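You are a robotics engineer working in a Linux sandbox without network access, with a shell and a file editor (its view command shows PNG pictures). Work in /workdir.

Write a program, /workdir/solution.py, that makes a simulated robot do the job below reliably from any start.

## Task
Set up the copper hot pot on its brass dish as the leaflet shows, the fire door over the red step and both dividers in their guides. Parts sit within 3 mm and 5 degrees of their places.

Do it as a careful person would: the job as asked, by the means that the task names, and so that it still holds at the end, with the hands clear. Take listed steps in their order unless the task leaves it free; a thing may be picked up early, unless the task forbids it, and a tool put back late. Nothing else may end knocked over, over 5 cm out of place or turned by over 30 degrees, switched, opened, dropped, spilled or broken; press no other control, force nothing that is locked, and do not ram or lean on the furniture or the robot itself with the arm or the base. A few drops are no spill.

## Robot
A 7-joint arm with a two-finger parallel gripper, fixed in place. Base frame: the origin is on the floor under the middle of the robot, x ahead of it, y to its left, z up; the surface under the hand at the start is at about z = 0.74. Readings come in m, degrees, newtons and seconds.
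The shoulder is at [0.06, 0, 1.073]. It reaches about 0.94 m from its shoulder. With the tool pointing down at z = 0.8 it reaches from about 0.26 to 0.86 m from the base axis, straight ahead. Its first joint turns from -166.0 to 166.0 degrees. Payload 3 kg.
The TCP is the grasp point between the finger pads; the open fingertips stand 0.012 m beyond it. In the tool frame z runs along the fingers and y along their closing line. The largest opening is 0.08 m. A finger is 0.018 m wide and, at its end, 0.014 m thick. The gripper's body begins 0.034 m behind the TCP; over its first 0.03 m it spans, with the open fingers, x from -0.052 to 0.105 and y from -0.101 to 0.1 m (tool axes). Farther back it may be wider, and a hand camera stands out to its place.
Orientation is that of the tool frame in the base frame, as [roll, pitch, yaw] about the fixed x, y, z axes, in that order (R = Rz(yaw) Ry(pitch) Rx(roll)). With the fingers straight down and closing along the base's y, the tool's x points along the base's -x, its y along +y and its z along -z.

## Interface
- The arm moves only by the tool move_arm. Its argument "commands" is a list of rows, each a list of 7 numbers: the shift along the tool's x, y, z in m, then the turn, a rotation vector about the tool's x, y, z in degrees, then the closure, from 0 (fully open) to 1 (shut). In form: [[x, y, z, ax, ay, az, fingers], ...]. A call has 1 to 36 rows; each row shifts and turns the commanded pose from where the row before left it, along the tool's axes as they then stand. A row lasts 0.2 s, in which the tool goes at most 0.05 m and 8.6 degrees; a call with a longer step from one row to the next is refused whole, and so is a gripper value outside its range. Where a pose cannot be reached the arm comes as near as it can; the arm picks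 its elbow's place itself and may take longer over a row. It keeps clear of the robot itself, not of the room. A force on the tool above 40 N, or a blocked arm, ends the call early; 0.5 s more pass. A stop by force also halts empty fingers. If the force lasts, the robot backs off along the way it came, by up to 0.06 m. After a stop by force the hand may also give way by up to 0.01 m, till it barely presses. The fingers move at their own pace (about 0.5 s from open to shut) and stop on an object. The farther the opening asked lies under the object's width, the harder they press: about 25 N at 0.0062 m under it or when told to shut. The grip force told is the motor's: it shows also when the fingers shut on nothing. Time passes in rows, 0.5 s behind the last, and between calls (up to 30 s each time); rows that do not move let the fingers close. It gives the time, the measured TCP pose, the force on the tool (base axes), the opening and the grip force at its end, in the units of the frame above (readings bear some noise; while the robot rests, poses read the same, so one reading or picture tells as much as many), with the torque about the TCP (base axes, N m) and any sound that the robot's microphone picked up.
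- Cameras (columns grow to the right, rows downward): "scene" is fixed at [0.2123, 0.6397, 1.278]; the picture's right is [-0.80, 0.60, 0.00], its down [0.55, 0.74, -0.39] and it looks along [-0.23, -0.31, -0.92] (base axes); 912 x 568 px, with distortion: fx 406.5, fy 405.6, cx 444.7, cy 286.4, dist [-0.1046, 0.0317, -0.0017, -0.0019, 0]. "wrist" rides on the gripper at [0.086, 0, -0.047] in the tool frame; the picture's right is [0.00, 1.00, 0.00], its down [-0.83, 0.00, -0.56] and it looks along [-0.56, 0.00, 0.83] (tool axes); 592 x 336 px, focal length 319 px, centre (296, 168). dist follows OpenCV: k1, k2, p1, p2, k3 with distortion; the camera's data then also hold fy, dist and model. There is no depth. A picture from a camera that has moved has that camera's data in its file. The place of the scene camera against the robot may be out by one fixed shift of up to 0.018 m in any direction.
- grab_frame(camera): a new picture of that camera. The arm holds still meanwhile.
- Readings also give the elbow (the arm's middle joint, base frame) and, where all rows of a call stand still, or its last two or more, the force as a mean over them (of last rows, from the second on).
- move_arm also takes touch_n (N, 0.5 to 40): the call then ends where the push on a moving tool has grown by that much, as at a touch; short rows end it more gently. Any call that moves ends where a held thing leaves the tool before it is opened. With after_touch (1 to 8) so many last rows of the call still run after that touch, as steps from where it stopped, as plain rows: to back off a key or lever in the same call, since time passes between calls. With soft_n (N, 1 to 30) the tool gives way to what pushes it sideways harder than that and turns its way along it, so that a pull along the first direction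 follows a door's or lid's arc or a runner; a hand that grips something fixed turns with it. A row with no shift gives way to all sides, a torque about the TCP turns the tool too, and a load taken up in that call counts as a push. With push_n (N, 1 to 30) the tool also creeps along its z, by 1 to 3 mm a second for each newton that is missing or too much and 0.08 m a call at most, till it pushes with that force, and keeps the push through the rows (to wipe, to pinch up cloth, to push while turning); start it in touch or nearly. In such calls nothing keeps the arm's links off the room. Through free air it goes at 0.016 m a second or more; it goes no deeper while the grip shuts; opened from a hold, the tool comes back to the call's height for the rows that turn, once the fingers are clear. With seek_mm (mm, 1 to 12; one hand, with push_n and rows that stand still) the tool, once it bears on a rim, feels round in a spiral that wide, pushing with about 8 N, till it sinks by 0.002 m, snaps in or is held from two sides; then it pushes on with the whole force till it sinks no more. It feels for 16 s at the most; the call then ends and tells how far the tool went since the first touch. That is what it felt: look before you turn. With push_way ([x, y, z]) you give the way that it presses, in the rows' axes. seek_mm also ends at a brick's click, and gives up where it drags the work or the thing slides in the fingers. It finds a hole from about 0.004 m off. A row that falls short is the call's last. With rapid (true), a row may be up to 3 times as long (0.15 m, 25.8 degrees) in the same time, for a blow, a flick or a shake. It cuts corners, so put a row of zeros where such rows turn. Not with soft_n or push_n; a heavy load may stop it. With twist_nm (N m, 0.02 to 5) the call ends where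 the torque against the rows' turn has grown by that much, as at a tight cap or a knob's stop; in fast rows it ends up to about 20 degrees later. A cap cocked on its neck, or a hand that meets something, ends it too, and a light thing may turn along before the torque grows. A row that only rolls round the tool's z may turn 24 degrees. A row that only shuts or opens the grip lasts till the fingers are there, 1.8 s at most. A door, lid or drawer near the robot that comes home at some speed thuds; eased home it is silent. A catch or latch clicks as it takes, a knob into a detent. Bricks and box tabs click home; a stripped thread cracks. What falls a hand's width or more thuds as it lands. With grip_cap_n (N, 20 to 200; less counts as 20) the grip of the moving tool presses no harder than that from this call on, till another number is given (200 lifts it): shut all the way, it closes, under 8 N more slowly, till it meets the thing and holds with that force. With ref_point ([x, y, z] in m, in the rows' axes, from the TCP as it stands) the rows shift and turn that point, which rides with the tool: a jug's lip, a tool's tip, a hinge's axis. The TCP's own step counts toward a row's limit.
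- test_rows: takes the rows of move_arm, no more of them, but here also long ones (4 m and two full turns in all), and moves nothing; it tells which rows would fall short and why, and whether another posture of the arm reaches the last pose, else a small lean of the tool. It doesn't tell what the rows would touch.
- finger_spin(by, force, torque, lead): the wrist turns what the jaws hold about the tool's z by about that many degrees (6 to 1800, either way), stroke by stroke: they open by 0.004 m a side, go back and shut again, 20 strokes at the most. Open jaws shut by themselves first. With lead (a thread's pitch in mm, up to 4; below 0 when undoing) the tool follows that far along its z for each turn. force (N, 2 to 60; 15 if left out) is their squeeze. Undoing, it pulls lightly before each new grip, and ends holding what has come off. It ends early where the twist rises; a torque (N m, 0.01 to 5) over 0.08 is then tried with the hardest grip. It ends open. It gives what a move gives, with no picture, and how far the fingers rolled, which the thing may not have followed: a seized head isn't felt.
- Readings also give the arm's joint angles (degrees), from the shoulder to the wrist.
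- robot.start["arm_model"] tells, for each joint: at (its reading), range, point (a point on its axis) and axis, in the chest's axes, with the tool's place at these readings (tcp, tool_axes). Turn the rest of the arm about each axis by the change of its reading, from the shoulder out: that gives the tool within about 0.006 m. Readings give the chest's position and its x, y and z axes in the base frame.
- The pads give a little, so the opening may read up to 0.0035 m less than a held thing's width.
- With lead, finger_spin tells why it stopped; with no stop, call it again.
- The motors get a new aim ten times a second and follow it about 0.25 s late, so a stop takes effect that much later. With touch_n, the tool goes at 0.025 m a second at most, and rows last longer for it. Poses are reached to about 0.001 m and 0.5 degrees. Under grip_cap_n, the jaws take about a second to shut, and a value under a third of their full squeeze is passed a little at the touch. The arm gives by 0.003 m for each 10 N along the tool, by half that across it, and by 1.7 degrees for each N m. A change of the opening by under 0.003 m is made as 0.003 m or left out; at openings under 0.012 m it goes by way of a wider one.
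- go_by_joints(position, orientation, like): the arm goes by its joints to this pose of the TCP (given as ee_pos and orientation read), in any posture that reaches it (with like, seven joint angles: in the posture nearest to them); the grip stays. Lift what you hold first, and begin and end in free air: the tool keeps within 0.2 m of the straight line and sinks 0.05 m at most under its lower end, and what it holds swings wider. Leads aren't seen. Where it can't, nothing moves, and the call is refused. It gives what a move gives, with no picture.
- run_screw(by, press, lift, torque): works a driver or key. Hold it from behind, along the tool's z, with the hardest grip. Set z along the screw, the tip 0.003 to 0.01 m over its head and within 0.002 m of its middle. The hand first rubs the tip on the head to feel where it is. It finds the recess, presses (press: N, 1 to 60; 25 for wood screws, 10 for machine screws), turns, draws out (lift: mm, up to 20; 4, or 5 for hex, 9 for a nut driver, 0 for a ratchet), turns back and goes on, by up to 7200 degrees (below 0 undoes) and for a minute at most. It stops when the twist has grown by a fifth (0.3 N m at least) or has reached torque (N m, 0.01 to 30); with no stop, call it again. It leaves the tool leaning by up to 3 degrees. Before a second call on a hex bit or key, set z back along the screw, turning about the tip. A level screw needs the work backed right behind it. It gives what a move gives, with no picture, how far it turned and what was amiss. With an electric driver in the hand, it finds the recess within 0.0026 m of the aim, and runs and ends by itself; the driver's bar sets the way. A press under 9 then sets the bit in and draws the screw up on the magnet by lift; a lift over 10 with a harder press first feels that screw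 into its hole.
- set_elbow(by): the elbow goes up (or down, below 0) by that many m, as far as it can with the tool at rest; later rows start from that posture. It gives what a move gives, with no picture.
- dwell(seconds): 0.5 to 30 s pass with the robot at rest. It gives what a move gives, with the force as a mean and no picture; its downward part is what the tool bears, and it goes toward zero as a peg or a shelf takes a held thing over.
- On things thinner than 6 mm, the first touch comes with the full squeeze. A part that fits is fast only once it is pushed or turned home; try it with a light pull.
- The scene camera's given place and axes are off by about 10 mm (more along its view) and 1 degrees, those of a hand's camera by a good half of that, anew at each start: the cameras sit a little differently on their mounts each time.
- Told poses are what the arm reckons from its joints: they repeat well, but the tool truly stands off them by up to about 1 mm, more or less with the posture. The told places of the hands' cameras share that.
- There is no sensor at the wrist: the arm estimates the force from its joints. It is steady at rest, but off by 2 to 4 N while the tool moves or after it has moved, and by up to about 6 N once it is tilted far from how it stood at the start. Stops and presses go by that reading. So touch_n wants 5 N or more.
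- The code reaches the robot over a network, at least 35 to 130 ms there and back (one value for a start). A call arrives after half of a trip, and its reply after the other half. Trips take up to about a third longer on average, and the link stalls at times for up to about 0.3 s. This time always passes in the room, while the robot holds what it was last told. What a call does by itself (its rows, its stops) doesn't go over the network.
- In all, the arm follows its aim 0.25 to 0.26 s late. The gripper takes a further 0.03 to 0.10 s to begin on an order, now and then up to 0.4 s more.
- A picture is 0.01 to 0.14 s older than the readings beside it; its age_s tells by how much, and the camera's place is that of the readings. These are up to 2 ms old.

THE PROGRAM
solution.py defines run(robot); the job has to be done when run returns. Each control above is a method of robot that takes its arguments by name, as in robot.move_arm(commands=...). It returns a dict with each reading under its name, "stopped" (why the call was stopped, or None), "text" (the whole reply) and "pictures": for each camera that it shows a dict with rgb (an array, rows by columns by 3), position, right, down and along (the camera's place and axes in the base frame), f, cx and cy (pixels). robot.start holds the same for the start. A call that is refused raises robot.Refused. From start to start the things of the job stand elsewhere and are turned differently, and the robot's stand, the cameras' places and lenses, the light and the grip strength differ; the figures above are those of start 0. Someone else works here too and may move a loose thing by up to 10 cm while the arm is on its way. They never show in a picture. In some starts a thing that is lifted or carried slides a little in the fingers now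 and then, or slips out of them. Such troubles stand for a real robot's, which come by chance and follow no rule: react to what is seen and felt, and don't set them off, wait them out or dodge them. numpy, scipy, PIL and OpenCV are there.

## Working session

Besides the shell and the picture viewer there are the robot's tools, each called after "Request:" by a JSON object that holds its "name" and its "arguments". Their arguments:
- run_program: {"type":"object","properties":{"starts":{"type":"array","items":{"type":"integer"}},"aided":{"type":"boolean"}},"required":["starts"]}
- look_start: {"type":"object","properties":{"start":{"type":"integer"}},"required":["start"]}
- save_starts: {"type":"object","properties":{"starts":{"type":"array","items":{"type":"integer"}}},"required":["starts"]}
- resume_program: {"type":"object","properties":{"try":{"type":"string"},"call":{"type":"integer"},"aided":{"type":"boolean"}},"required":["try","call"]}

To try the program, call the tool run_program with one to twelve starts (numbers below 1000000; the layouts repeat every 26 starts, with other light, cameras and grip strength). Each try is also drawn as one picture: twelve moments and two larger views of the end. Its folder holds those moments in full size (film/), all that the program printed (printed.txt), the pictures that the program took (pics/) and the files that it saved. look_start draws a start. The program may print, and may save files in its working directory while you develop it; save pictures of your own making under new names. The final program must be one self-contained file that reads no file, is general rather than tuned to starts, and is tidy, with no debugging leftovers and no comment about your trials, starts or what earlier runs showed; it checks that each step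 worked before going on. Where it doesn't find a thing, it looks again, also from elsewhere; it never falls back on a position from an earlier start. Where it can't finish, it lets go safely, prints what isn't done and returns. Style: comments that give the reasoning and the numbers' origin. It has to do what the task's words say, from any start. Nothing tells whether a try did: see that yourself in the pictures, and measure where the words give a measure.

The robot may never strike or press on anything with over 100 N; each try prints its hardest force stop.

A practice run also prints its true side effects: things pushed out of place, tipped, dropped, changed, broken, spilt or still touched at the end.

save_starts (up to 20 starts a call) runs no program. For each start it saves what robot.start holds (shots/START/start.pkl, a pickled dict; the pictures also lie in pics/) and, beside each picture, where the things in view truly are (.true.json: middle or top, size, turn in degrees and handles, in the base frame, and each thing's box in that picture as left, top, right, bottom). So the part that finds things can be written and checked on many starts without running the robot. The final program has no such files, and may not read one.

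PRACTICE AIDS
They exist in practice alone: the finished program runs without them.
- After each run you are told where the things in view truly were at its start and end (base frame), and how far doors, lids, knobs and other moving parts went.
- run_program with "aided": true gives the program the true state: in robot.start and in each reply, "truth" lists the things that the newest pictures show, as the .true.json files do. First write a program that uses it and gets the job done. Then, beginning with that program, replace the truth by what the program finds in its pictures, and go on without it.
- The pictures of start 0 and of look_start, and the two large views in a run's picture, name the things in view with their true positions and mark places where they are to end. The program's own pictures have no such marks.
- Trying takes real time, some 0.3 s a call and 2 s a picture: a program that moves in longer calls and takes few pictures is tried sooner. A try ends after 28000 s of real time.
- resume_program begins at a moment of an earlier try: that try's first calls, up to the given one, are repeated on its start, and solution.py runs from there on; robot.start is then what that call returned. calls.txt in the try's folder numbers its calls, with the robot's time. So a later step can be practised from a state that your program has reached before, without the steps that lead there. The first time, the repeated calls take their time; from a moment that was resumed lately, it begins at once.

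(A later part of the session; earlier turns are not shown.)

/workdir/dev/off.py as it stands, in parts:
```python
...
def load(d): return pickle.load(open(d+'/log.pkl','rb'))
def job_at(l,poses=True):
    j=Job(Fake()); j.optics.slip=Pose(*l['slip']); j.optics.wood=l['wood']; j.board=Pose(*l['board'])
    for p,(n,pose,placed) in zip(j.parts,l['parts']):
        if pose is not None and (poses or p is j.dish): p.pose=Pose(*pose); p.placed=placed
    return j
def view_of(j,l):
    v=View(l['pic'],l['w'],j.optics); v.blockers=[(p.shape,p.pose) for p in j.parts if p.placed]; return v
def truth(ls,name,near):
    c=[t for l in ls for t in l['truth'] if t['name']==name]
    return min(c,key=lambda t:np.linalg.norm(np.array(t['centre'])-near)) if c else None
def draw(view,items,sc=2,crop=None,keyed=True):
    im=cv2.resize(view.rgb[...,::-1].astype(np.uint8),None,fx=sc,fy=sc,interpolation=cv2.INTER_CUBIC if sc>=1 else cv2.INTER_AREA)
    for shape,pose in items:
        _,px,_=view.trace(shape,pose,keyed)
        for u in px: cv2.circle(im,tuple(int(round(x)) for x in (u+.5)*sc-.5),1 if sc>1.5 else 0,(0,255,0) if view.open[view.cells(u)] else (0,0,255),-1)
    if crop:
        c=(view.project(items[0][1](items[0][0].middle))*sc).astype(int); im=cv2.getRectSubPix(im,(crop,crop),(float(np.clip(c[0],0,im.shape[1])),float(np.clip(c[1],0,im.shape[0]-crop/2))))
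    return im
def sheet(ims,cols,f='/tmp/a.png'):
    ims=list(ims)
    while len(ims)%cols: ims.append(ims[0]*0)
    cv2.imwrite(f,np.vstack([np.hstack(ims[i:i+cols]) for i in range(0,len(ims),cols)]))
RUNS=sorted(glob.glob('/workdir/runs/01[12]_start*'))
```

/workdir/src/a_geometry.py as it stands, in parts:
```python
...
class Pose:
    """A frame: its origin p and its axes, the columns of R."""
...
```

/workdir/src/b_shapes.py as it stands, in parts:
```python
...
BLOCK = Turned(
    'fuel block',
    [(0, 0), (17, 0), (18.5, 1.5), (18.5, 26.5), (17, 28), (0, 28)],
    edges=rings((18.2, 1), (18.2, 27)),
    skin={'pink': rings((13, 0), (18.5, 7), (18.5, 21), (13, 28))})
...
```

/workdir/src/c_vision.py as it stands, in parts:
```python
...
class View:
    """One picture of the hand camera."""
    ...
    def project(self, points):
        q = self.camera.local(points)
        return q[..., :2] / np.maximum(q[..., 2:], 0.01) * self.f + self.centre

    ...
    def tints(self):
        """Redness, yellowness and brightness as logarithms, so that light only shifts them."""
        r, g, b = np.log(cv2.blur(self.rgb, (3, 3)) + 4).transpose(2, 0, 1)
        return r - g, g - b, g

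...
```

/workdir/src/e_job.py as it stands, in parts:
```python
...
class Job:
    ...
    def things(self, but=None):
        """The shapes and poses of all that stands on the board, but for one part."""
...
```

```bash
cd /workdir && sed -n 300,560p src/e_job.py; cat dev/tail.py; cat dev/off.py; cat dev/m.py
```

```text
            match = self.fit(part, views, place + shape.middle, 0.015)
            if believable(match):
                matches.append(match)
                if (match.edges - CHANCE) * match.seen ** 0.5 > 0.25:
                    break
        return max(matches, key=lambda m: (m.edges - CHANCE) * m.seen ** 0.5).pose if matches else None

    def seek(self, part):
        """Search for a missing part: round its last place first, then on the whole table."""
        if part.last is not None:
            views = [self.look(part.last, side, 0.33, 62) for side in (20, -20)]
            part.pose = self.spot(part, views, part.last)
        for side in (0, 50, -50):
            part.pose = part.pose or self.spot(part, self.overview(side))

    def notice(self, views, but=None):
        """Give up the places of loose parts which these pictures should show and do not."""
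        for part in self.parts:
            if part.pose and not part.placed and part is not but:
                self.aim(views, part)
                if Match(part.shape, part.pose, views).count > 60:
                    match = Match(part.shape, refine(part.shape, part.pose, views, NEAR, reaches=(6, 4, 2, 1.5)), views)
                    if match.edges < 0.35 or match.colour < 0.35:
                        print(f'{part.name}: it has been moved')
                        part.lose()
                        self.stale = True
                    elif believable(match):
                        part.pose = match.pose

    def locate(self, part):
        """Measure a part closely from two sides, and give the pictures."""
        distance = 0.15 + part.shape.radius
        for sides in ((55, -55), (100, -10), (140, 30)):
            if not part.pose:
                self.seek(part)
            if not part.pose:
                raise Trouble('it is nowhere to be seen')
            views = [self.look(part.middle, side, distance) for side in sides]
            match = self.fit(part, views, part.middle, 0.018)
            if all(believable(Match(part.shape, match.pose, [view])) for view in views):
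                part.pose = match.pose
                self.notice(views, but=part)
                return views
            part.lose()
        raise Trouble('its pictures do not agree')

    # ------------------------------------------------------------ picking up

    def way_to(self, part, hold, goals, entry, fall):
        """The best of the goals for a part held like this, and how far short the hand must stop."""
        goals = [g for g in goals if reachable(g * hold.inverse())
                 and reachable(g.shifted((entry + 0.02) * UP) * hold.inverse())]
        goals.sort(key=lambda g: awkwardness(g * hold.inverse()))
        for short in np.arange(0, fall + MM, 2 * MM):
            for goal in goals:
                tool = goal.shifted(short * UP) * hold.inverse()
                if min(self.hand_room(tool, w, part) for w in (part.width, part.opening)) > 0.5 * MM:
                    return goal, short
        return None

    def way_in(self, part, hold):
        return self.way_to(part, hold, part.goals(), part.entry, part.fall)

    def way_down(self, part, hold, near):
        """The same for standing it upright on a free spot of the board near a point."""
        if part.shape is DIVIDER:
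            spots = [self.board * rack for rack in RACKS]
            spots = [s for s in spots if self.room(s([[0, 0, 0.03]]), part) > 0.01]
        else:
            margin = part.shape.radius + 0.012
            places = self.board(lattice(np.arange(margin - 0.37, 0.37 - margin, 0.02),
                                        np.arange(margin - 0.17, 0.17 - margin, 0.02), [BOARD.height]))
            places = sorted(places, key=lambda p: np.linalg.norm(p - near))
            column = np.concatenate([arc(r * margin / MM, z)[::2, 0] for r in (0.3, 0.65, 1) for z in (8, 25)])
            spots = itertools.islice((Pose(p) for p in places if self.room(column + p, part) > 0.007), 0, 100, 10)
        # Where the hand cannot lean so far, a squat part may be let go on the edge of its foot.
        spots, lean = list(spots), hold.inverse().axis
        axis = unit(np.cross(lean, -UP))
        for tilt in range(0, part.rights + 1, 8):
            R = turn(axis, min(tilt, angle_between(lean, -UP)))
            tipped = Pose(-UP * (part.shape.hull @ R[2]).min(), R)
            for spot in spots:
                turns = range(0, 360, 180 if part.shape is DIVIDER else 30)
                way = self.way_to(part, hold, [spot * upright((0, 0, 0), a) * tipped for a in turns], 0.012, 0)
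                if way:
                    return way
        return None

    def choose_grip(self, part, leans, onward):
        """The handiest grip that has room round the part and allows the way onward, or None."""
        body = hand_points(part.opening)
        body = body[body[:, 2] < -0.03]
        grips = [g for g in part.grips(leans) if angle_between((part.pose * g).axis, -UP) < 60
                 and abs((part.pose * g).R[2, 1]) < 0.4 and reachable(part.pose * g)
                 and part.shape.distance(g(body)).min() > 0.002]
        grips.sort(key=lambda g: awkwardness(part.pose * g) + angle_between(g.axis, -UP) / 6
                   + (abs(g.p[1]) / 0.008 if part.shape is DIVIDER else 0))
        rooms = {}
        for wanted in (0.009, 0.005, 0.002, 0.0):
            for i, grip in enumerate(grips):
                if i not in rooms:
                    tool = part.pose * grip
                    rooms[i] = min(self.hand_room(tool.shifted(-back * tool.axis), part.opening, part)
                                   for back in (0, 0.02, 0.045))
                if rooms[i] > wanted:
                    if onward(grip.inverse()):
                        return grip
                    rooms[i] = -1
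        return None

    def pick_up(self, part, grip, views):
        """Take the part with this grip, after a last look from just over it, and lift it."""
        arm, shape = self.arm, part.shape
        tool = part.pose * grip
        arm.opening = part.opening
        self.travel(drawn_in(tool.shifted(-0.045 * tool.axis)))
        view = self.picture()
        self.aim(views + [view], part)
        again = Match(shape, refine(shape, part.pose, [view], (0.003, 0.003, 0.001, 1, 1, 1)), [view])
        if not believable(again) or np.linalg.norm(again.pose.p - part.pose.p) > 0.003:
            part.lose()
            raise Trouble('it is no longer where it was')
        part.pose = refine(shape, part.pose, views + [view], reaches=(2, 1.5, 1.5))
        tool = part.pose * grip
        arm.move(tool.shifted(-0.03 * tool.axis), stride=0.01)
        if arm.feel(tool, 0.003, 8, 0.002) > 0.002:
            raise Trouble('the fingers met something on their way down')
        arm.set_fingers(0)
        if abs(arm.width - part.width) > min(0.004, part.width / 2):
            arm.set_fingers(part.opening)
            raise Trouble('the fingers did not close on it')
        # Closing centres the part between the pads; along them it stays as it stood.
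        hold = grip.inverse()
        hold = hold.shifted((arm.tool.local(part.pose.p) - hold.p) * [1, 0, 1])
        arm.held, self.load, part.pose = arm.width, (part, hold), None
        self.check_hold(self.picture())
        arm.move(drawn_in(arm.tool.shifted(0.03 * UP)), stride=0.008)

    def check_hold(self, view):
        """Measure how the load sits in the fingers: it may have slid or swung between the pads."""
        part, hold = self.load
        tool = view.tool
        starts = [(tool * hold).turned(turn(tool.R[:, 1], a), tool.p) for a in (0, -4, 4, -8, 8)]
        shifts = lattice(np.arange(-4, 5) * 1.5 * MM, [0], np.arange(-4, 8) * 1.5 * MM) @ tool.R.T
        match = search(part.shape, [view], starts, shifts, 1.5 * MM, (0.004, 0.0003, 0.004, 1, 4, 0.1), tool.R)
        return match

    # ------------------------------------------------------------ putting in place

    def put_in(self, part):
        """Lower the held part into its seat and let go."""
        arm = self.arm
        way = self.way_in(part, self.load[1])
        if not way:
            raise Trouble('held as it is, it cannot be put in')
        goal, short = way
        tool = goal * self.load[1].inverse()
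        self.travel(tool.shifted((part.entry + 0.02) * UP))
        self.check_hold(self.picture())
        # Where it meets a rim on its way, try again 1.5 mm to each side.
        for aside in [np.zeros(3)] + [1.5 * MM * level(a) for a in (0, 180, 90, 270)]:
            arm.move(tool.shifted(aside + (part.entry + 0.004) * UP), stride=0.008)
            arm.feel(tool.shifted(aside + (short or -0.003) * UP), MM, 6, 0.003 if short else 0.005)
            gap = arm.tool.p[2] - tool.p[2]
            self.felt(part, None, gap, short)
            if gap < short + 0.003:
                self.let_go(goal)
                return
            arm.move(tool.shifted(aside + (part.entry + 0.004) * UP), stride=0.008)
        raise Trouble('it does not go into its seat')

    def felt(self, *a):
        pass

    def put_down(self):
        """Stand the held part upright on the board and let go."""
        part, hold = self.load
        way = self.way_down(part, hold, self.arm.tool.p)
        if not way:
            raise Trouble('there is no room to put it down')
        tool = way[0] * hold.inverse()
        self.travel(tool.shifted(0.03 * UP))
        self.arm.move(tool.shifted(0.018 * UP), stride=0.008)
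        self.arm.feel(tool.shifted(-0.002 * UP), MM, 6, 0.004)
        self.let_go(way[0])

    def let_go(self, pose):
        """Open round the load, which then stands at this pose, and back away from it."""
        part, arm = self.load[0], self.arm
        arm.set_fingers(part.opening)
        part.pose, self.load = pose, None
        arm.move(drawn_in(arm.tool.shifted(0.04 * unit(UP - arm.tool.axis))), stride=0.008)

    # ------------------------------------------------------------ the steps

    def recover(self):
        """After trouble: hand empty, open and up out of the way."""
        arm = self.arm
        if self.load and arm.held:
            self.put_down()
        elif self.load:
            part, hold = self.load
            part.last, self.load = (arm.tool * hold)(part.shape.middle), None
            part.last[2] = self.floor
        arm.send(arm.rows([drawn_in(arm.tool.shifted(0.04 * UP))], 0.01))
        arm.untangle()

    def fit_in(self, part):
        """One step of the leaflet, tried again where it goes wrong."""
        for _ in range(8):
            try:
                if self.stale:
                    self.stale = False
                    for other in self.parts:
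                        if not other.pose:
                            self.seek(other)
                views = self.locate(part)
                if part.seated():
                    part.placed = True
                    return
                if self.stale:
                    continue
                grip = self.choose_grip(part, range(-48, 49, 8), lambda hold: self.way_in(part, hold))
                if grip:
                    self.pick_up(part, grip, views)
                    self.put_in(part)
                    continue
                grip = self.choose_grip(part, range(-96, 97, 8), lambda hold: self.way_down(part, hold, part.middle))
                if not grip:
                    raise Trouble('there is no room to take hold of it')
                self.pick_up(part, grip, views)
                self.put_down()
            except Trouble as trouble:
                print(f'{part.name}: {trouble}')
                self.recover()
        raise Trouble(f'the {part.name} could not be put in its place')

    def work(self):
        self.find_dish()
        self.calibrate()
        self.survey()
        for part in self.parts[1:]:
            self.fit_in(part)


def run(robot):
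    job = Job(robot)
    try:
        job.work()
    except Trouble as trouble:
        print('Not done:', trouble)


# ======== practice harness (not part of the final program) ========
import pickle, time, traceback, inspect
np.set_printoptions(precision=1, suppress=True, linewidth=200)
LOG=[]; TRUTH={}; EVENTS=[]
class Proxy:
    def __init__(s,r): s.r=r; s.start=r.start; s.Refused=r.Refused; s.t=0; s.n=0
    def __getattr__(s,k):
        f=getattr(s.r,k)
        def g(**a):
            o=f(**a); s.n+=1
            s.t=o.get('time',s.t)
            if k=='move_arm':
                EVENTS.append((s.n,s.t,o['ee_pos'],o['grip_width'],o['stopped'],o['contact_force'],o['joint angles'],len(a['commands']),inspect.stack()[3].function))
                if o['stopped'] and 'as much as was asked' not in o['stopped']: print('   [call %d t=%.0f] STOP %s at %s'%(s.n,s.t,o['stopped'][:70],o['ee_pos']))
            if k=='grab_frame':
                s.last=o
            return o
        return g
def _truth(name,near):
    c=[t for t in LOG[-1]['truth'] if t['name']==name]
    return min(c,key=lambda t:np.linalg.norm(np.array(t['centre'])-near)) if c else None
def cmp(tag,shape,pose,m=None):
    if pose is None: print('  ',tag,shape.name,'NONE'); return
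    mid=pose(shape.middle); t=_truth(shape.name,mid)
    o='   %-8s %-13s'%(tag,shape.name)
    o+=' err %s tilt %.1f/%d'%((mid-t['centre'])*1000,pose.tilt,t['tilt']) if t else ' at %s tilt %.1f'%(mid*1000,pose.tilt)
    if shape.period: o+=' yaw %.1f/%s'%(pose.yaw,t and t['yaw'])
    if m: o+=' e%.2f c%.2f s%.2f'%(m.edges,m.colour,m.seen)
    print(o)
def hook(name):
    def deco(fn):
        old=getattr(Job,name)
        setattr(Job,name,lambda self,*a,**k: fn(self,lambda: old(self,*a,**k),*a,**k))
    return deco
@hook('picture')
def _(job,call):
    v=call(); o=job.robot.last
    st=[f.function for f in inspect.stack() if f.function in Job.__dict__ and f.function not in('picture','look','work')]
    LOG.append(dict(name=st[0] if st else '',part=getattr(job,'now',''),pic=o['pictures']['wrist'],w=job.arm.width,truth=o.get('truth',[]),slip=(job.optics.slip.p,job.optics.slip.R),wood=job.optics.wood,call=job.robot.n,
        parts=[(p.name,p.pose and (p.pose.p,p.pose.R),p.placed) for p in job.parts],load=job.load and (job.load[0].name,job.load[1].p,job.load[1].R),board=job.board and (job.board.p,job.board.R)))
    for t in LOG[-1]['truth']:
        if t['name']=='brass dish': TRUTH['dish']=t
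    return v
@hook('calibrate')
def _(job,call):
    call(); cmp('calib',DISH,job.dish.pose); print('   slip',job.optics.slip.p*1000,Rotation.from_matrix(job.optics.slip.R).as_rotvec(degrees=True))
@hook('survey')
def _(job,call):
    call(); LOG[-1]['truth']=sum((l['truth'] for l in LOG[-3:]),[])
    print('   board',job.board.p*1000,round(job.board.yaw,1),'missing',[p.name for p in job.parts if not p.pose])
    for p in job.parts:
        t=p.pose and _truth(p.name,p.middle)
        if t and (np.linalg.norm(p.middle-t['centre'])>.005 or abs(p.pose.tilt-t['tilt'])>10 and p.shape is not BLOCK): cmp('survey',p.shape,p.pose)
@hook('fit_in')
def _(job,call,part):
    job.now=part.name; print('== %s  call %d pic %d t=%.0f'%(part.name,job.robot.n,len(LOG),job.robot.t)); call()
@hook('locate')
def _(job,call,part):
    v=call(); cmp('locate',part.shape,part.pose,(job.aim(v,part),Match(part.shape,part.pose,v))[1])
    off=part.place().local(part.middle)-part.shape.middle
    if np.linalg.norm(off)<.02:
        t=_truth(part.name,part.middle); d=_truth('brass dish',0)
        print('   off place',off*1000,'seated',part.seated(),'true rel dish',t and 'dish' in TRUTH and (upright(TRUTH['dish']['centre'],TRUTH['dish']['yaw']).local(np.array(t['centre']))-part.shape.middle+[0,0,.008])*1000)
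    return v
@hook('seek')
def _(job,call,part):
    print('   seek, call %d pic %d'%(job.robot.n,len(LOG))); call(); cmp('seek',part.shape,part.pose)
@hook('check_hold')
def _(job,call,view):
    part,hold=job.load; cmp('hold0',part.shape,view.tool*hold); m=call(); cmp('hold',part.shape,m.pose,m); return m
@hook('felt')
def _(job,call,part,touched,gap,short):
    print('   seat: touched',touched,'gap %.1f short %.0f'%(gap*1000,short*1000),'lean %.0f bearing %.0f'%(angle_between(job.arm.tool.axis,-UP),split(job.arm.tool)[1]),job.arm.reading['contact_force'])
@hook('put_down')
def _(job,call):
    print('   put_down, call %d'%job.robot.n); call()
import sys,io
class Tee:
    def __init__(s): s.old=sys.stdout; s.buf=io.StringIO()
    def write(s,x): s.buf.write(x)
    def flush(s): pass
_run=run
def run(robot):
    t=time.process_time(); p=Proxy(robot); sys.stdout=Tee()
    try: _run(p)
    except Exception: print(traceback.format_exc())
    pickle.dump(LOG,open('log.pkl','wb')); pickle.dump(EVENTS,open('events.pkl','wb'))
    txt=sys.stdout.buf.getvalue(); sys.stdout=sys.stdout.old; open('full.txt','w').write(txt)
    print('\n'.join([l for l in txt.split('\n') if l and (not l.startswith(('  ','==')) or 'STOP' in l or 'File' in l or 'put_down' in l)]))
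    print('cpu %.0f s, %d pictures'%(time.process_time()-t,len(LOG)))
import pickle,sys,time,glob,os
os.environ['OMP_NUM_THREADS']='1';os.environ['OPENBLAS_NUM_THREADS']='1'
for f in sorted(glob.glob('/workdir/src/[a-z]_*.py')): exec(compile(open(f).read(),f,'exec'))
cv2.setNumThreads(1)
np.set_printoptions(precision=1,suppress=True,linewidth=200)
SH={s.name:s for s in (DISH,HOLDER,BLOCK,BURNER,STAND,POT,DIVIDER,LID,FLUE,CAP)}
class Fake:
    start=dict(ee_pos=[.4,.4,1],orientation=[180,0,180],grip_width=.08)
def load(d): return pickle.load(open(d+'/log.pkl','rb'))
def job_at(l,poses=True):
    j=Job(Fake()); j.optics.slip=Pose(*l['slip']); j.optics.wood=l['wood']; j.board=Pose(*l['board'])
    for p,(n,pose,placed) in zip(j.parts,l['parts']):
        if pose is not None and (poses or p is j.dish): p.pose=Pose(*pose); p.placed=placed
    return j
def view_of(j,l):
    v=View(l['pic'],l['w'],j.optics); v.blockers=[(p.shape,p.pose) for p in j.parts if p.placed]; return v
def truth(ls,name,near):
    c=[t for l in ls for t in l['truth'] if t['name']==name]
    return min(c,key=lambda t:np.linalg.norm(np.array(t['centre'])-near)) if c else None
def draw(view,items,sc=2,crop=None,keyed=True):
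    im=cv2.resize(view.rgb[...,::-1].astype(np.uint8),None,fx=sc,fy=sc,interpolation=cv2.INTER_CUBIC if sc>=1 else cv2.INTER_AREA)
    for shape,pose in items:
        _,px,_=view.trace(shape,pose,keyed)
        for u in px: cv2.circle(im,tuple(int(round(x)) for x in (u+.5)*sc-.5),1 if sc>1.5 else 0,(0,255,0) if view.open[view.cells(u)] else (0,0,255),-1)
    if crop:
        c=(view.project(items[0][1](items[0][0].middle))*sc).astype(int); im=cv2.getRectSubPix(im,(crop,crop),(float(np.clip(c[0],0,im.shape[1])),float(np.clip(c[1],0,im.shape[0]-crop/2))))
    return im
def sheet(ims,cols,f='/tmp/a.png'):
    ims=list(ims)
    while len(ims)%cols: ims.append(ims[0]*0)
    cv2.imwrite(f,np.vstack([np.hstack(ims[i:i+cols]) for i in range(0,len(ims),cols)]))
RUNS=sorted(glob.glob('/workdir/runs/01[12]_start*'))
# m.py cols scale run:ids run:ids ...
import pickle,cv2,numpy as np,sys,glob
cols=int(sys.argv[1]); sc=float(sys.argv[2]); ims=[]
for a in sys.argv[3:]:
    r,ids=a.split(':'); d=sorted(glob.glob('/workdir/runs/*start'+r))[-1] if '_' not in r else '/workdir/runs/'+r
    log=pickle.load(open(d+'/log.pkl','rb'))
    for i in map(int,ids.split(',')):
        e=log[i]; im=cv2.resize(e['pic']['rgb'][...,::-1],None,fx=sc,fy=sc,interpolation=cv2.INTER_AREA if sc<1 else cv2.INTER_CUBIC).copy()
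        cv2.putText(im,'%s:%d %s'%(r,i,e['name']),(3,14),0,.5,(0,0,255)); ims.append(im)
while len(ims)%cols: ims.append(ims[0]*0)
cv2.imwrite('/tmp/a.png',np.vstack([np.hstack(ims[i:i+cols]) for i in range(0,len(ims),cols)]))
```

```bash
cd /workdir && cat runs/015_start72/full.txt | cut -c1-190 | head -120; ls runs/015_start72; python3 - <<'E'
import pickle
L=pickle.load(open('/workdir/runs/015_start72/log.pkl','rb'))
print([(i,l['name']) for i,l in enumerate(L)])
E
```

```text
   calib    brass dish    err [ 0.4 -0.2 -0.6] tilt 0.0/0 yaw -44.9/-45.0
   slip [7.8 0.6 5.7] [ 0.1 -0.3 -0. ]
   board [449.1 502.2 740.4] -45.1 missing []
== fuel holder  call 20 pic 10 t=42
   locate   fuel holder   err [0.2 0.4 0.1] tilt 1.4/0 e0.56 c1.00 s1.00
   hold0    fuel holder   err [-0.1  0.5 -0.2] tilt 1.5/1
   hold     fuel holder   err [-0.3  1.3 -0.4] tilt 1.7/1 e0.46 c1.00 s0.47
   hold0    fuel holder   err [ 0.9 -0.4 -0.4] tilt 0.3/2
   hold     fuel holder   err [ 1.2  0.8 -1.1] tilt 1.2/2 e0.44 c1.00 s0.48
   seat: touched None gap 1.3 short 0 lean 0 bearing 23 [-0.7, -0.8, 1.4]
   locate   fuel holder   err [-0.3 -0.4  0.1] tilt 1.3/0 e0.59 c0.99 s1.00
   off place [-0.4 -0.6  0.8] seated True true rel dish [0. 0. 5.]
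== fuel block  call 41 pic 17 t=110
   locate   fuel block    err [ 0.3 -0.7 -0.6] tilt 1.6/0 e0.60 c0.97 s0.99
   hold0    fuel block    err [ 0.5 -0.6 -0.8] tilt 1.4/0
   hold     fuel block    err [ 0.4  1.  -2.6] tilt 6.6/0 e0.54 c0.99 s0.45
   hold0    fuel block    err [ 0.2 -0.8 -0.3] tilt 0.4/1
   hold     fuel block    err [-1.  -0.3 -1.8] tilt 7.8/1 e0.67 c0.95 s0.45
   seat: touched None gap 1.8 short 2 lean 0 bearing 98 [0.4, -0.6, -0.2]
   locate   fuel block    err [ 0.2 -0.2 -0.5] tilt 1.9/0 e0.61 c0.95 s0.99
   off place [ 0.5  0.5 -0.1] seated True true rel dish [0.7 0.7 9. ]
== burner ring  call 62 pic 24 t=152
   locate   burner ring   err [ 0.6 -0.3 -0.7] tilt 0.2/0 e0.43 c0.72 s1.00
   hold0    burner ring   err [ 0.5 -0.3 -0.9] tilt 0.4/0
   hold     burner ring   err [ 0.5  0.2 -1.3] tilt 0.6/0 e0.51 c0.75 s0.40
   hold0    burner ring   err [-0.   0.5 -0.5] tilt 0.1/1
   hold     burner ring   err [-0.2  1.1 -1. ] tilt 0.8/1 e0.61 c0.76 s0.41
   seat: touched None gap -0.3 short 0 lean 0 bearing 23 [-0.8, -1.0, 1.0]
   seek, call 83 pic 31
   seek     burner ring   err [-391.2  155.1  -26.5] tilt 41.9/0
   seek, call 103 pic 41
   seek     burner ring   err [-400.5  158.7  -28.6] tilt 16.1/0
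burner ring: its pictures do not agree
   seek, call 124 pic 51
   seek     burner ring   err [-399.6  154.2  -21.8] tilt 25.0/0
   seek, call 144 pic 61
   seek     burner ring   err [-391.   159.7  -20.8] tilt 26.3/0
   seek, call 164 pic 71
   seek     burner ring   err [-223.8  318.4  -21.8] tilt 94.3/0
burner ring: its pictures do not agree
   seek, call 191 pic 84
   seek     burner ring   err [-395.   161.7  -24.8] tilt 23.3/0
   seek, call 211 pic 94
   seek     burner ring   err [-225.3  316.5  -21.5] tilt 93.9/0
   seek, call 237 pic 107
   seek     burner ring   err [-391.2  160.9  -22.2] tilt 26.8/0
burner ring: its pictures do not agree
   seek, call 258 pic 117
   seek     burner ring   err [-395.   156.3  -19.7] tilt 25.6/0
   seek, call 278 pic 127
   seek     burner ring   err [-128.6  280.8  -27.8] tilt 18.5/0
   seek, call 298 pic 137
   seek     burner ring   err [-127.8  282.1  -31.1] tilt 2.4/0
burner ring: its pictures do not agree
   seek, call 319 pic 147
   seek     burner ring   err [-407.6  152.5  -28.4] tilt 24.6/0
   [call 338 t=902] STOP stopped in row 19: the force on the tool passed its limit at 40 N (the at [-0.0683, 0.6768, 1.1124]
burner ring: a move was stopped: stopped in row 19: the force on the tool passed its limit at 40 N (the readings are from after the stop); the commanded pose is now the measured one
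   [call 342 t=914] STOP stopped in row 21: the force on the tool passed its limit at 46 N (the at [-0.0946, 0.673, 1.1069]
burner ring: a move was stopped: stopped in row 21: the force on the tool passed its limit at 46 N (the readings are from after the stop); the commanded pose is now the measured one
   [call 346 t=925] STOP stopped in row 21: the force on the tool passed its limit at 40 N (the at [-0.0933, 0.675, 1.1043]
burner ring: a move was stopped: stopped in row 21: the force on the tool passed its limit at 40 N (the readings are from after the stop); the commanded pose is now the measured one
Not done: the burner ring could not be put in its place
calls.txt
events.pkl
film
film.png
full.txt
log.pkl
pics
printed.txt
solution.py
[(0, 'find_dish'), (1, 'find_dish'), (2, 'calibrate'), (3, 'calibrate'), (4, 'calibrate'), (5, 'calibrate'), (6, 'calibrate'), (7, 'overview'), (8, 'overview'), (9, 'overview'), (10, 'locate'), (11, 'locate'), (12, 'pick_up'), (13, 'pick_up'), (14, 'put_in'), (15, 'locate'), (16, 'locate'), (17, 'locate'), (18, 'locate'), (19, 'pick_up'), (20, 'pick_up'), (21, 'put_in'), (22, 'locate'), (23, 'locate'), (24, 'locate'), (25, 'locate'), (26, 'pick_up'), (27, 'pick_up'), (28, 'put_in'), (29, 'locate'), (30, 'locate'), (31, 'seek'), (32, 'seek'), (33, 'overview'), (34, 'overview'), (35, 'overview'), (36, 'overview'), (37, 'overview'), (38, 'overview'), (39, 'locate'), (40, 'locate'), (41, 'seek'), (42, 'seek'), (43, 'overview'), (44, 'overview'), (45, 'overview'), (46, 'overview'), (47, 'overview'), (48, 'overview'), (49, 'locate'), (50, 'locate'), (51, 'seek'), (52, 'seek'), (53, 'overview'), (54, 'overview'), (55, 'overview'), (56, 'overview'), (57, 'overview'), (58, 'overview'), (59, 'locate'), (60, 'locate'), (61, 'seek'), (62, 'seek'),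 (63, 'overview'), (64, 'overview'), (65, 'overview'), (66, 'overview'), (67, 'overview'), (68, 'overview'), (69, 'locate'), (70, 'locate'), (71, 'seek'), (72, 'seek'), (73, 'overview'), (74, 'overview'), (75, 'overview'), (76, 'overview'), (77, 'overview'), (78, 'overview'), (79, 'overview'), (80, 'overview'), (81, 'overview'), (82, 'locate'), (83, 'locate'), (84, 'seek'), (85, 'seek'), (86, 'overview'), (87, 'overview'), (88, 'overview'), (89, 'overview'), (90, 'overview'), (91, 'overview'), (92, 'locate'), (93, 'locate'), (94, 'seek'), (95, 'seek'), (96, 'overview'), (97, 'overview'), (98, 'overview'), (99, 'overview'), (100, 'overview'), (101, 'overview'), (102, 'overview'), (103, 'overview'), (104, 'overview'), (105, 'locate'), (106, 'locate'), (107, 'seek'), (108, 'seek'), (109, 'overview'), (110, 'overview'), (111, 'overview'), (112, 'overview'), (113, 'overview'), (114, 'overview'), (115, 'locate'), (116, 'locate'), (117, 'seek'), (118, 'seek'), (119, 'overview'), (120, 'overview'), (121, 'overview'), (122, 'overview'), (123, 'overview'), (124, 'overview'), (125, 'locate'), (126, 'locate'), (127, 'seek'), (128, 'seek'), (129, 'overview'), (130, 'overview'), (131, 'overview'), (132, 'overview'), (133, 'overview'), (134, 'overview'), (135, 'locate'), (136, 'locate'), (137, 'seek'), (138, 'seek'), (139, 'overview'), (140, 'overview'), (141, 'overview'), (142, 'overview'), (143, 'overview'), (144, 'overview'), (145, 'locate'), (146, 'locate'), (147, 'seek'), (148, 'seek'), (149, 'overview'), (150, 'overview'), (151, 'overview'), (152, 'overview'), (153, 'overview'), (154, 'overview'), (155, 'locate'), (156, 'locate'), (157, 'locate')]
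```

```bash
cd /workdir && python3 - <<'E'
import pickle,numpy as np
np.set_printoptions(precision=3,suppress=True,linewidth=200)
L=pickle.load(open('/workdir/runs/015_start72/log.pkl','rb'))
print(L[10]['board'])
E=pickle.load(open('/workdir/runs/015_start72/events.pkl','rb'))
for i,e in enumerate(E):
    if e[4] and 'as much as' not in e[4]:
        print(E[i-1]); print(e); print()
E
```

```text
(array([0.449, 0.502, 0.74 ]), array([[ 0.706,  0.708, -0.   ],
       [-0.708,  0.706, -0.   ],
       [-0.   ,  0.   ,  1.   ]]))
(336, 897.5, [0.077, 0.6741, 0.8559], 0.08, None, [-1.5, -1.2, 0.7], [118.2, 43.4, -34.7, 96.4, 31.0, 50.1, -29.5], 15, 'travel')
(338, 902.0, [-0.0683, 0.6768, 1.1124], 0.08, 'stopped in row 19: the force on the tool passed its limit at 40 N (the readings are from after the stop); the commanded pose is now the measured one', [-0.7, -1.7, -0.6], [127.7, 28.8, -36.0, 77.9, 16.3, 78.3, 72.4], 21, 'travel')

(340, 908.5, [0.0767, 0.674, 0.8564], 0.08, None, [-0.5, -1.5, 0.5], [106.9, 39.2, -21.0, 97.2, 18.4, 47.1, -22.4], 21, 'travel')
(342, 913.5, [-0.0946, 0.673, 1.1069], 0.08, 'stopped in row 21: the force on the tool passed its limit at 46 N (the readings are from after the stop); the commanded pose is now the measured one', [0.8, -2.5, 1.8], [125.8, 24.6, -28.7, 83.7, 12.3, 70.5, 93.7], 21, 'travel')

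(344, 920.1, [0.0758, 0.6806, 0.8585], 0.08, None, [-0.9, -1.3, 0.2], [101.6, 38.7, -14.8, 96.2, 12.5, 46.5, -19.6], 22, 'travel')
(346, 925.2, [-0.0933, 0.675, 1.1043], 0.08, 'stopped in row 21: the force on the tool passed its limit at 40 N (the readings are from after the stop); the commanded pose is now the measured one', [1.1, -4.5, 2.0], [125.2, 25.4, -28.6, 82.9, 13.2, 71.3, 93.5], 21, 'travel')
```

```bash
cd /workdir && python3 dev/m.py 3 0.9 72:7,8,9,29,30,155 && ls runs/015_start72/film
```

```text
00_0s.png
01_34s.png
02_90s.png
03_126s.png
04_161s.png
05_209s.png
06_284s.png
07_359s.png
08_451s.png
09_602s.png
10_751s.png
11_927s.png
```

View /tmp/a.png

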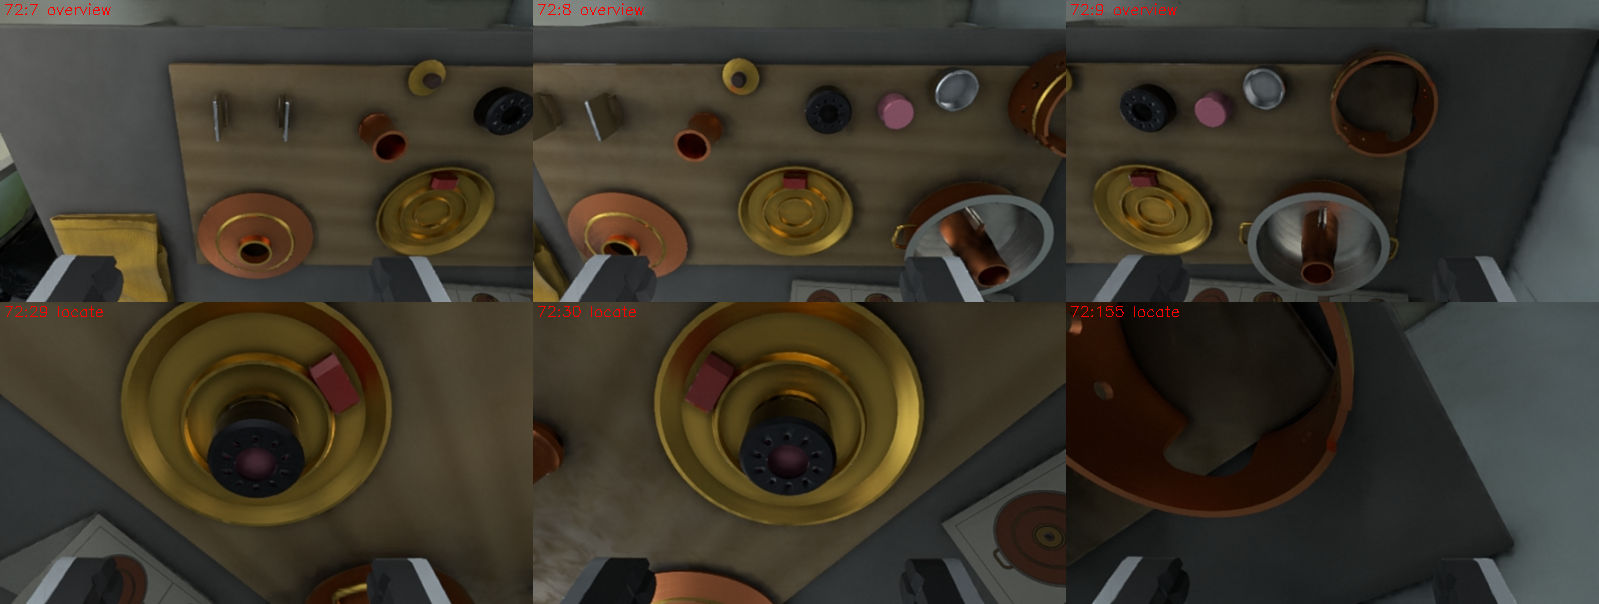

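View /workdir/runs/015_start72/film.png

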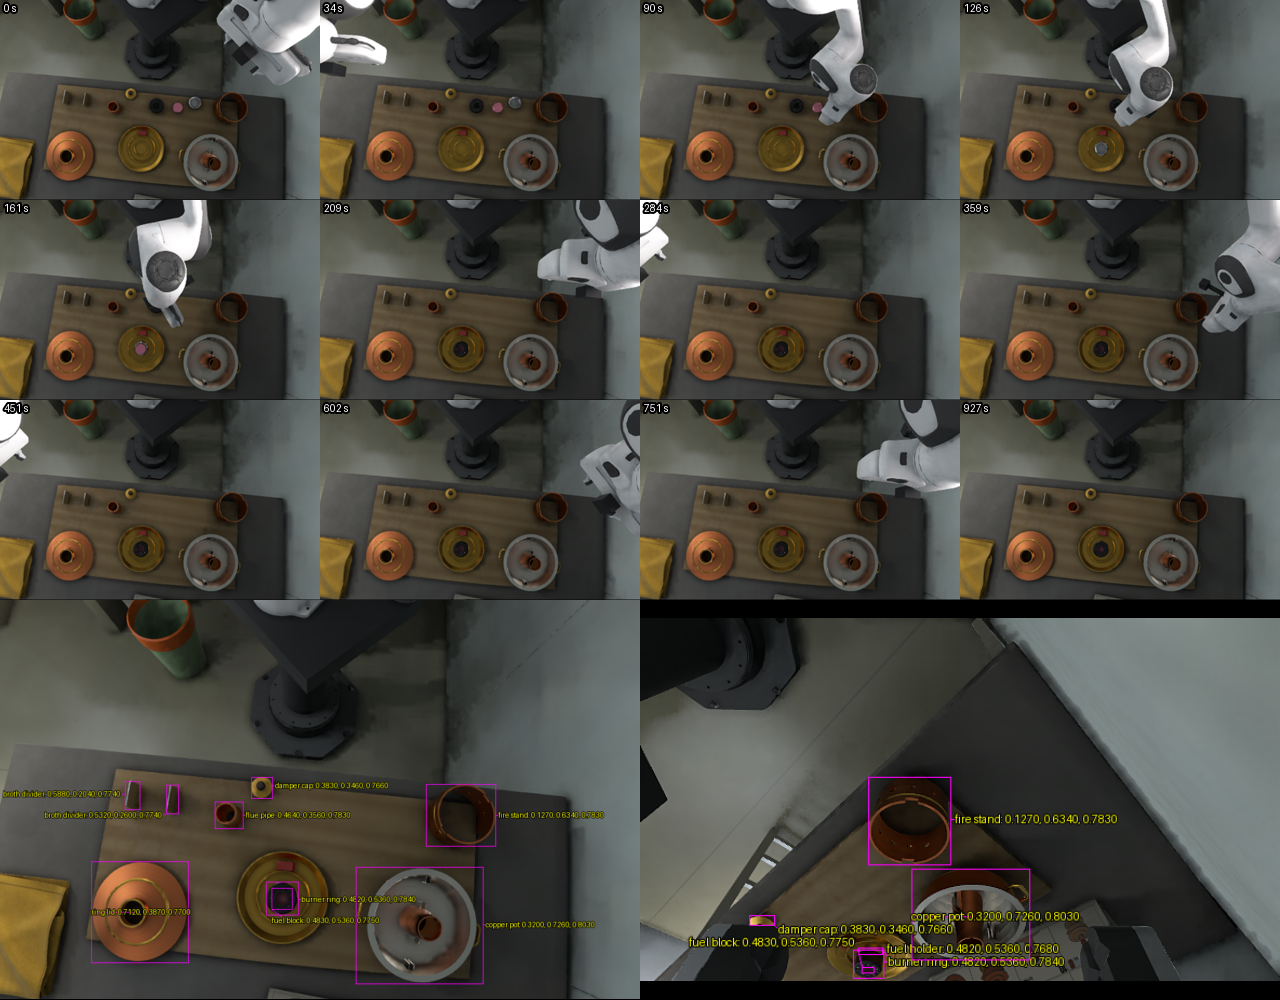

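```bash
cd /workdir && cat > dev/o3.py <<'E'
exec(open('/workdir/dev/off.py').read())
for d in sorted(glob.glob('/workdir/runs/01[1-5]_start*')):
    try: L=load(d)
    except Exception as e: print(d,'no log'); continue
    ls=[l for l in L if l['name']=='overview'][:3]
    if not ls: ls=L[7:10]
    j=job_at(L[-1]); out=[]
    for l in ls:
        v=View(l['pic'],l['w'],j.optics)
        red,yel,br=v.tints(); wood=(abs(red-j.optics.wood[0])<.05)&(abs(yel-j.optics.wood[1])<.1)
        gx, gy = (cv2.Sobel(v.lab, cv2.CV_32F, *dd, scale=0.125) for dd in ((1, 0), (0, 1)))
        g=(gx*gx+gy*gy).sum(2)
        out.append([np.median(v.lab[...,0][wood]),np.median(v.rgb[...,1][wood]),np.sqrt(np.percentile(g,25)),np.sqrt(np.median(g)),np.sqrt(np.percentile(g,97))])
    print(d[-11:],' '.join('%6.2f'%x for x in np.mean(out,0)),np.array(j.optics.wood).round(2).tolist())
E
python3 dev/o3.py
```

```text
011_start26  49.15 113.00   0.39   0.63   9.97 [0.2, 0.36]
011_start27  45.04 105.00   0.35   0.64  11.68 [0.16, 0.34]
011_start28  51.04 119.67   0.38   0.63   9.02 [0.14, 0.34]
011_start29  42.38  97.67   0.33   0.56   9.51 [0.18, 0.38]
011_start30  55.31 127.67   0.58   0.82  10.63 [0.2, 0.38]
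011_start31  51.06 116.00   0.43   0.69  10.68 [0.24, 0.4]
011_start32  42.51  99.00   0.41   0.63   8.51 [0.15, 0.32]
011_start33  47.31 109.00   0.53   0.78   8.48 [0.2, 0.38]
011_start34  43.31 100.33   0.58   0.84  10.06 [0.16, 0.34]
011_start35  50.53 116.67   0.47   0.76  12.16 [0.2, 0.42]
011_start36  56.67 132.00   0.56   0.81  10.86 [0.18, 0.36]
011_start37  47.78 112.00   0.47   0.72  10.96 [0.14, 0.36]
012_start38  34.66  80.00   0.43   0.63   9.54 [0.16, 0.34]
012_start40  52.46 123.33   0.69   0.98   9.46 [0.14, 0.38]
012_start41  53.67 125.33   0.38   0.66  11.66 [0.16, 0.36]
012_start42  52.29 121.67   0.36   0.62  10.77 [0.18, 0.36]
012_start43  48.72 113.00   0.32   0.56  10.65 [0.16, 0.32]
012_start44  52.50 121.00   0.32   0.60  10.11 [0.22, 0.42]
012_start45  54.85 128.00   0.39   0.64   9.59 [0.16, 0.4]
012_start47  41.26  94.33   0.53   0.76  10.81 [0.2, 0.38]
012_start48  48.43 110.00   0.60   0.86  10.03 [0.23, 0.38]
012_start49  45.06 104.00   0.35   0.62  11.98 [0.16, 0.34]
012_start50  50.58 117.67   0.57   0.85  13.39 [0.16, 0.42]
012_start51  40.98  93.33   0.51   0.73   8.13 [0.22, 0.45]
013_start39  46.17 107.00   0.70   0.97  10.57 [0.16, 0.34]
013_start46  56.18 130.00   0.56   0.82  11.66 [0.2, 0.42]
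014_start62  41.49  95.33   0.36   0.56   7.32 [0.18, 0.3]
014_start65  48.61 112.00   0.75   1.04  13.30 [0.2, 0.42]
014_start70  69.19 163.67   0.42   0.72  11.35 [0.18, 0.39]
015_start62  41.50  95.67   0.36   0.55   7.32 [0.18, 0.3]
015_start70  69.16 164.00   0.42   0.72  11.36 [0.18, 0.39]
015_start72  25.25  59.00   0.30   0.46   7.08 [0.12, 0.3]
015_start98  56.17 132.00   0.43   0.68  11.31 [0.16, 0.36]
```

```bash
cd /workdir && grep -n -A14 "== fuel block" runs/015_start98/full.txt | cut -c1-170 | head -30; cat > /tmp/t.py <<'E'
exec(open('/workdir/dev/off.py').read())
L=load('/workdir/runs/015_start98')
ids=[i for i,l in enumerate(L) if l['part']=='fuel block' and l['name']=='locate'][:4]; print(ids)
ims=[];ims2=[]
for i in ids:
    l=L[i]; j=job_at(l); v=view_of(j,l); t=truth([l],'fuel block',0)
    p=Pose(np.array(t['centre'])-BLOCK.middle); v.blockers=j.things(j.parts[2])
    c=(v.project(p(BLOCK.middle))*4)
    for lst,items in ((ims,[]),(ims2,[(BLOCK,p)])):
        im=draw(v,items,4); lst.append(cv2.getRectSubPix(im,(400,400),tuple(c)))
sheet(ims+ims2,4)
E
python3 /tmp/t.py
```

```text
13:== fuel block  call 39 pic 16 t=93
14-   locate   fuel block    err [-0.  -0.5 -1. ] tilt 1.0/0 e0.76 c0.97 s0.99
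15-   hold0    fuel block    err [-0.1  0.4 -1.2] tilt 1.4/1
16-   hold     fuel block    err [-0.2  1.8 -2.9] tilt 6.4/1 e0.59 c0.99 s0.43
17-   hold0    fuel block    err [-0.2  0.2 -1.9] tilt 0.2/1
18-   hold     fuel block    err [-0.2  1.  -2.8] tilt 6.9/1 e0.72 c0.98 s0.43
19-   seat: touched None gap 4.2 short 4 lean 0 bearing 24 [1.3, 0.0, -1.4]
20-   locate   fuel block    err [-2.4  1.8  1.5] tilt 11.2/0 e0.50 c0.95 s0.99
21-   off place [-2.1 -2.3  2.4] seated False true rel dish [ 0.7 -2.1  9. ]
22-   hold0    fuel block    err [-1.4  2.   0.1] tilt 10.3/3
23-   hold     fuel block    err [-6.4  8.  -4.9] tilt 13.4/3 e0.38 c1.00 s0.55
24-   hold0    fuel block    err [ 2.1  1.2 -0.2] tilt 0.3/9
25-   hold     fuel block    err [ 0.9  0.2 -3.1] tilt 4.5/9 e0.32 c0.96 s0.60
26-   seat: touched None gap 3.6 short 0 lean 8 bearing -7 [5.6, 2.8, 0.0]
27-   seat: touched None gap 3.3 short 0 lean 8 bearing -7 [-0.4, -0.9, 0.5]
[16, 17, 21, 22]
```

View /tmp/a.png

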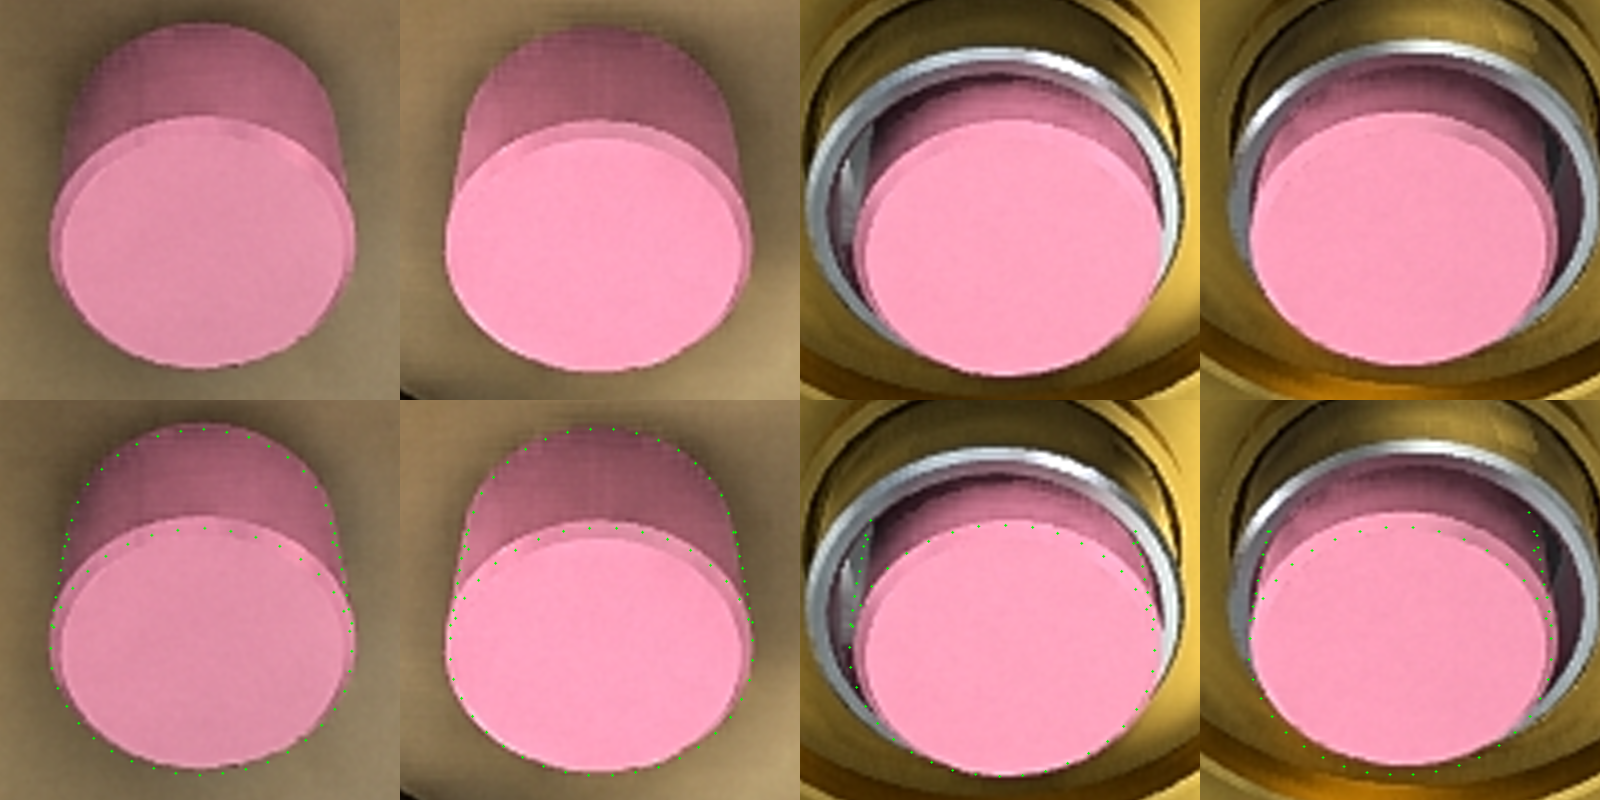

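```bash
cd /workdir && cat > dev/o4.py <<'E'
# fit ring (r,z) of the shapes on upright true parts
exec(open('/workdir/dev/off.py').read())
data={}
for d in RUNS:
    L=load(d); j=job_at(L[-1])
    for i,l in enumerate(L[:-1]):
        if l['name'] not in('overview','calibrate','find_dish') and L[i+1]['part']==l['part'] and (i==0 or L[i-1]['part']!=l['part'] or L[i-1]['name']!=l['name']):
            data.setdefault(l['part'],[]).append((d,i))
L=load(RUNS[0]); print([(l['name'],l['part']) for l in L[8:16]]); print({k:len(v) for k,v in data.items()})
E
python3 dev/o4.py; cat dev/tail_survey.py | tail -30
```

```text
[('overview', ''), ('', 'fire stand'), ('', 'fire stand'), ('', 'copper pot'), ('', 'copper pot'), ('', 'fuel holder'), ('', 'fuel holder'), ('', 'burner ring')]
{'fire stand': 24, 'copper pot': 24, 'fuel holder': 24, 'burner ring': 24, 'damper cap': 24, 'fuel block': 24, 'flue pipe': 24, 'broth divider': 44, 'ring lid': 24}
    t=_truth(part.name,part.middle)
    if t: print('   true place',(job.dish.pose.local(np.array(t['centre']))-part.shape.middle)*1000)
def _work(job):
    try:
        job.find_dish(); cmp('find',DISH,job.dish.pose); job.calibrate()
    except Trouble as e:
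        print('TROUBLE',e); return
    job.overview()
    T={}
    for l in LOG[-3:]:
        for t in l['truth']: T[(t['name'],round(t['centre'][0],2) if 'divider' in t['name'] else 0)]=t
    todo=[]
    for p in job.parts[1:]:
        k=[k for k in T if k[0]==p.name]
        if not k: print('no truth',p.name); continue
        t=T.pop(k[0]); p.pose=upright(np.array(t['centre'])-p.shape.middle,t['yaw'] or 0); todo.append(p)
    todo.sort(key=lambda p:-job.board.local(p.middle)[0])
    bs=[65,-25]
    for p in todo[::-1]:
        job.now=p.name
        for b in bs: job.look(p.middle,b,0.15+p.shape.radius)
        bs=bs[::-1]
Job.work=_work
_run=run
def run(robot):
    t=time.process_time(); p=Proxy(robot)
    try: _run(p)
    except Exception: print(traceback.format_exc())
    pickle.dump(LOG,open('log.pkl','wb')); pickle.dump(EVENTS,open('events.pkl','wb'))
    print('cpu %.0f s, %d pictures'%(time.process_time()-t,len(LOG)))
```

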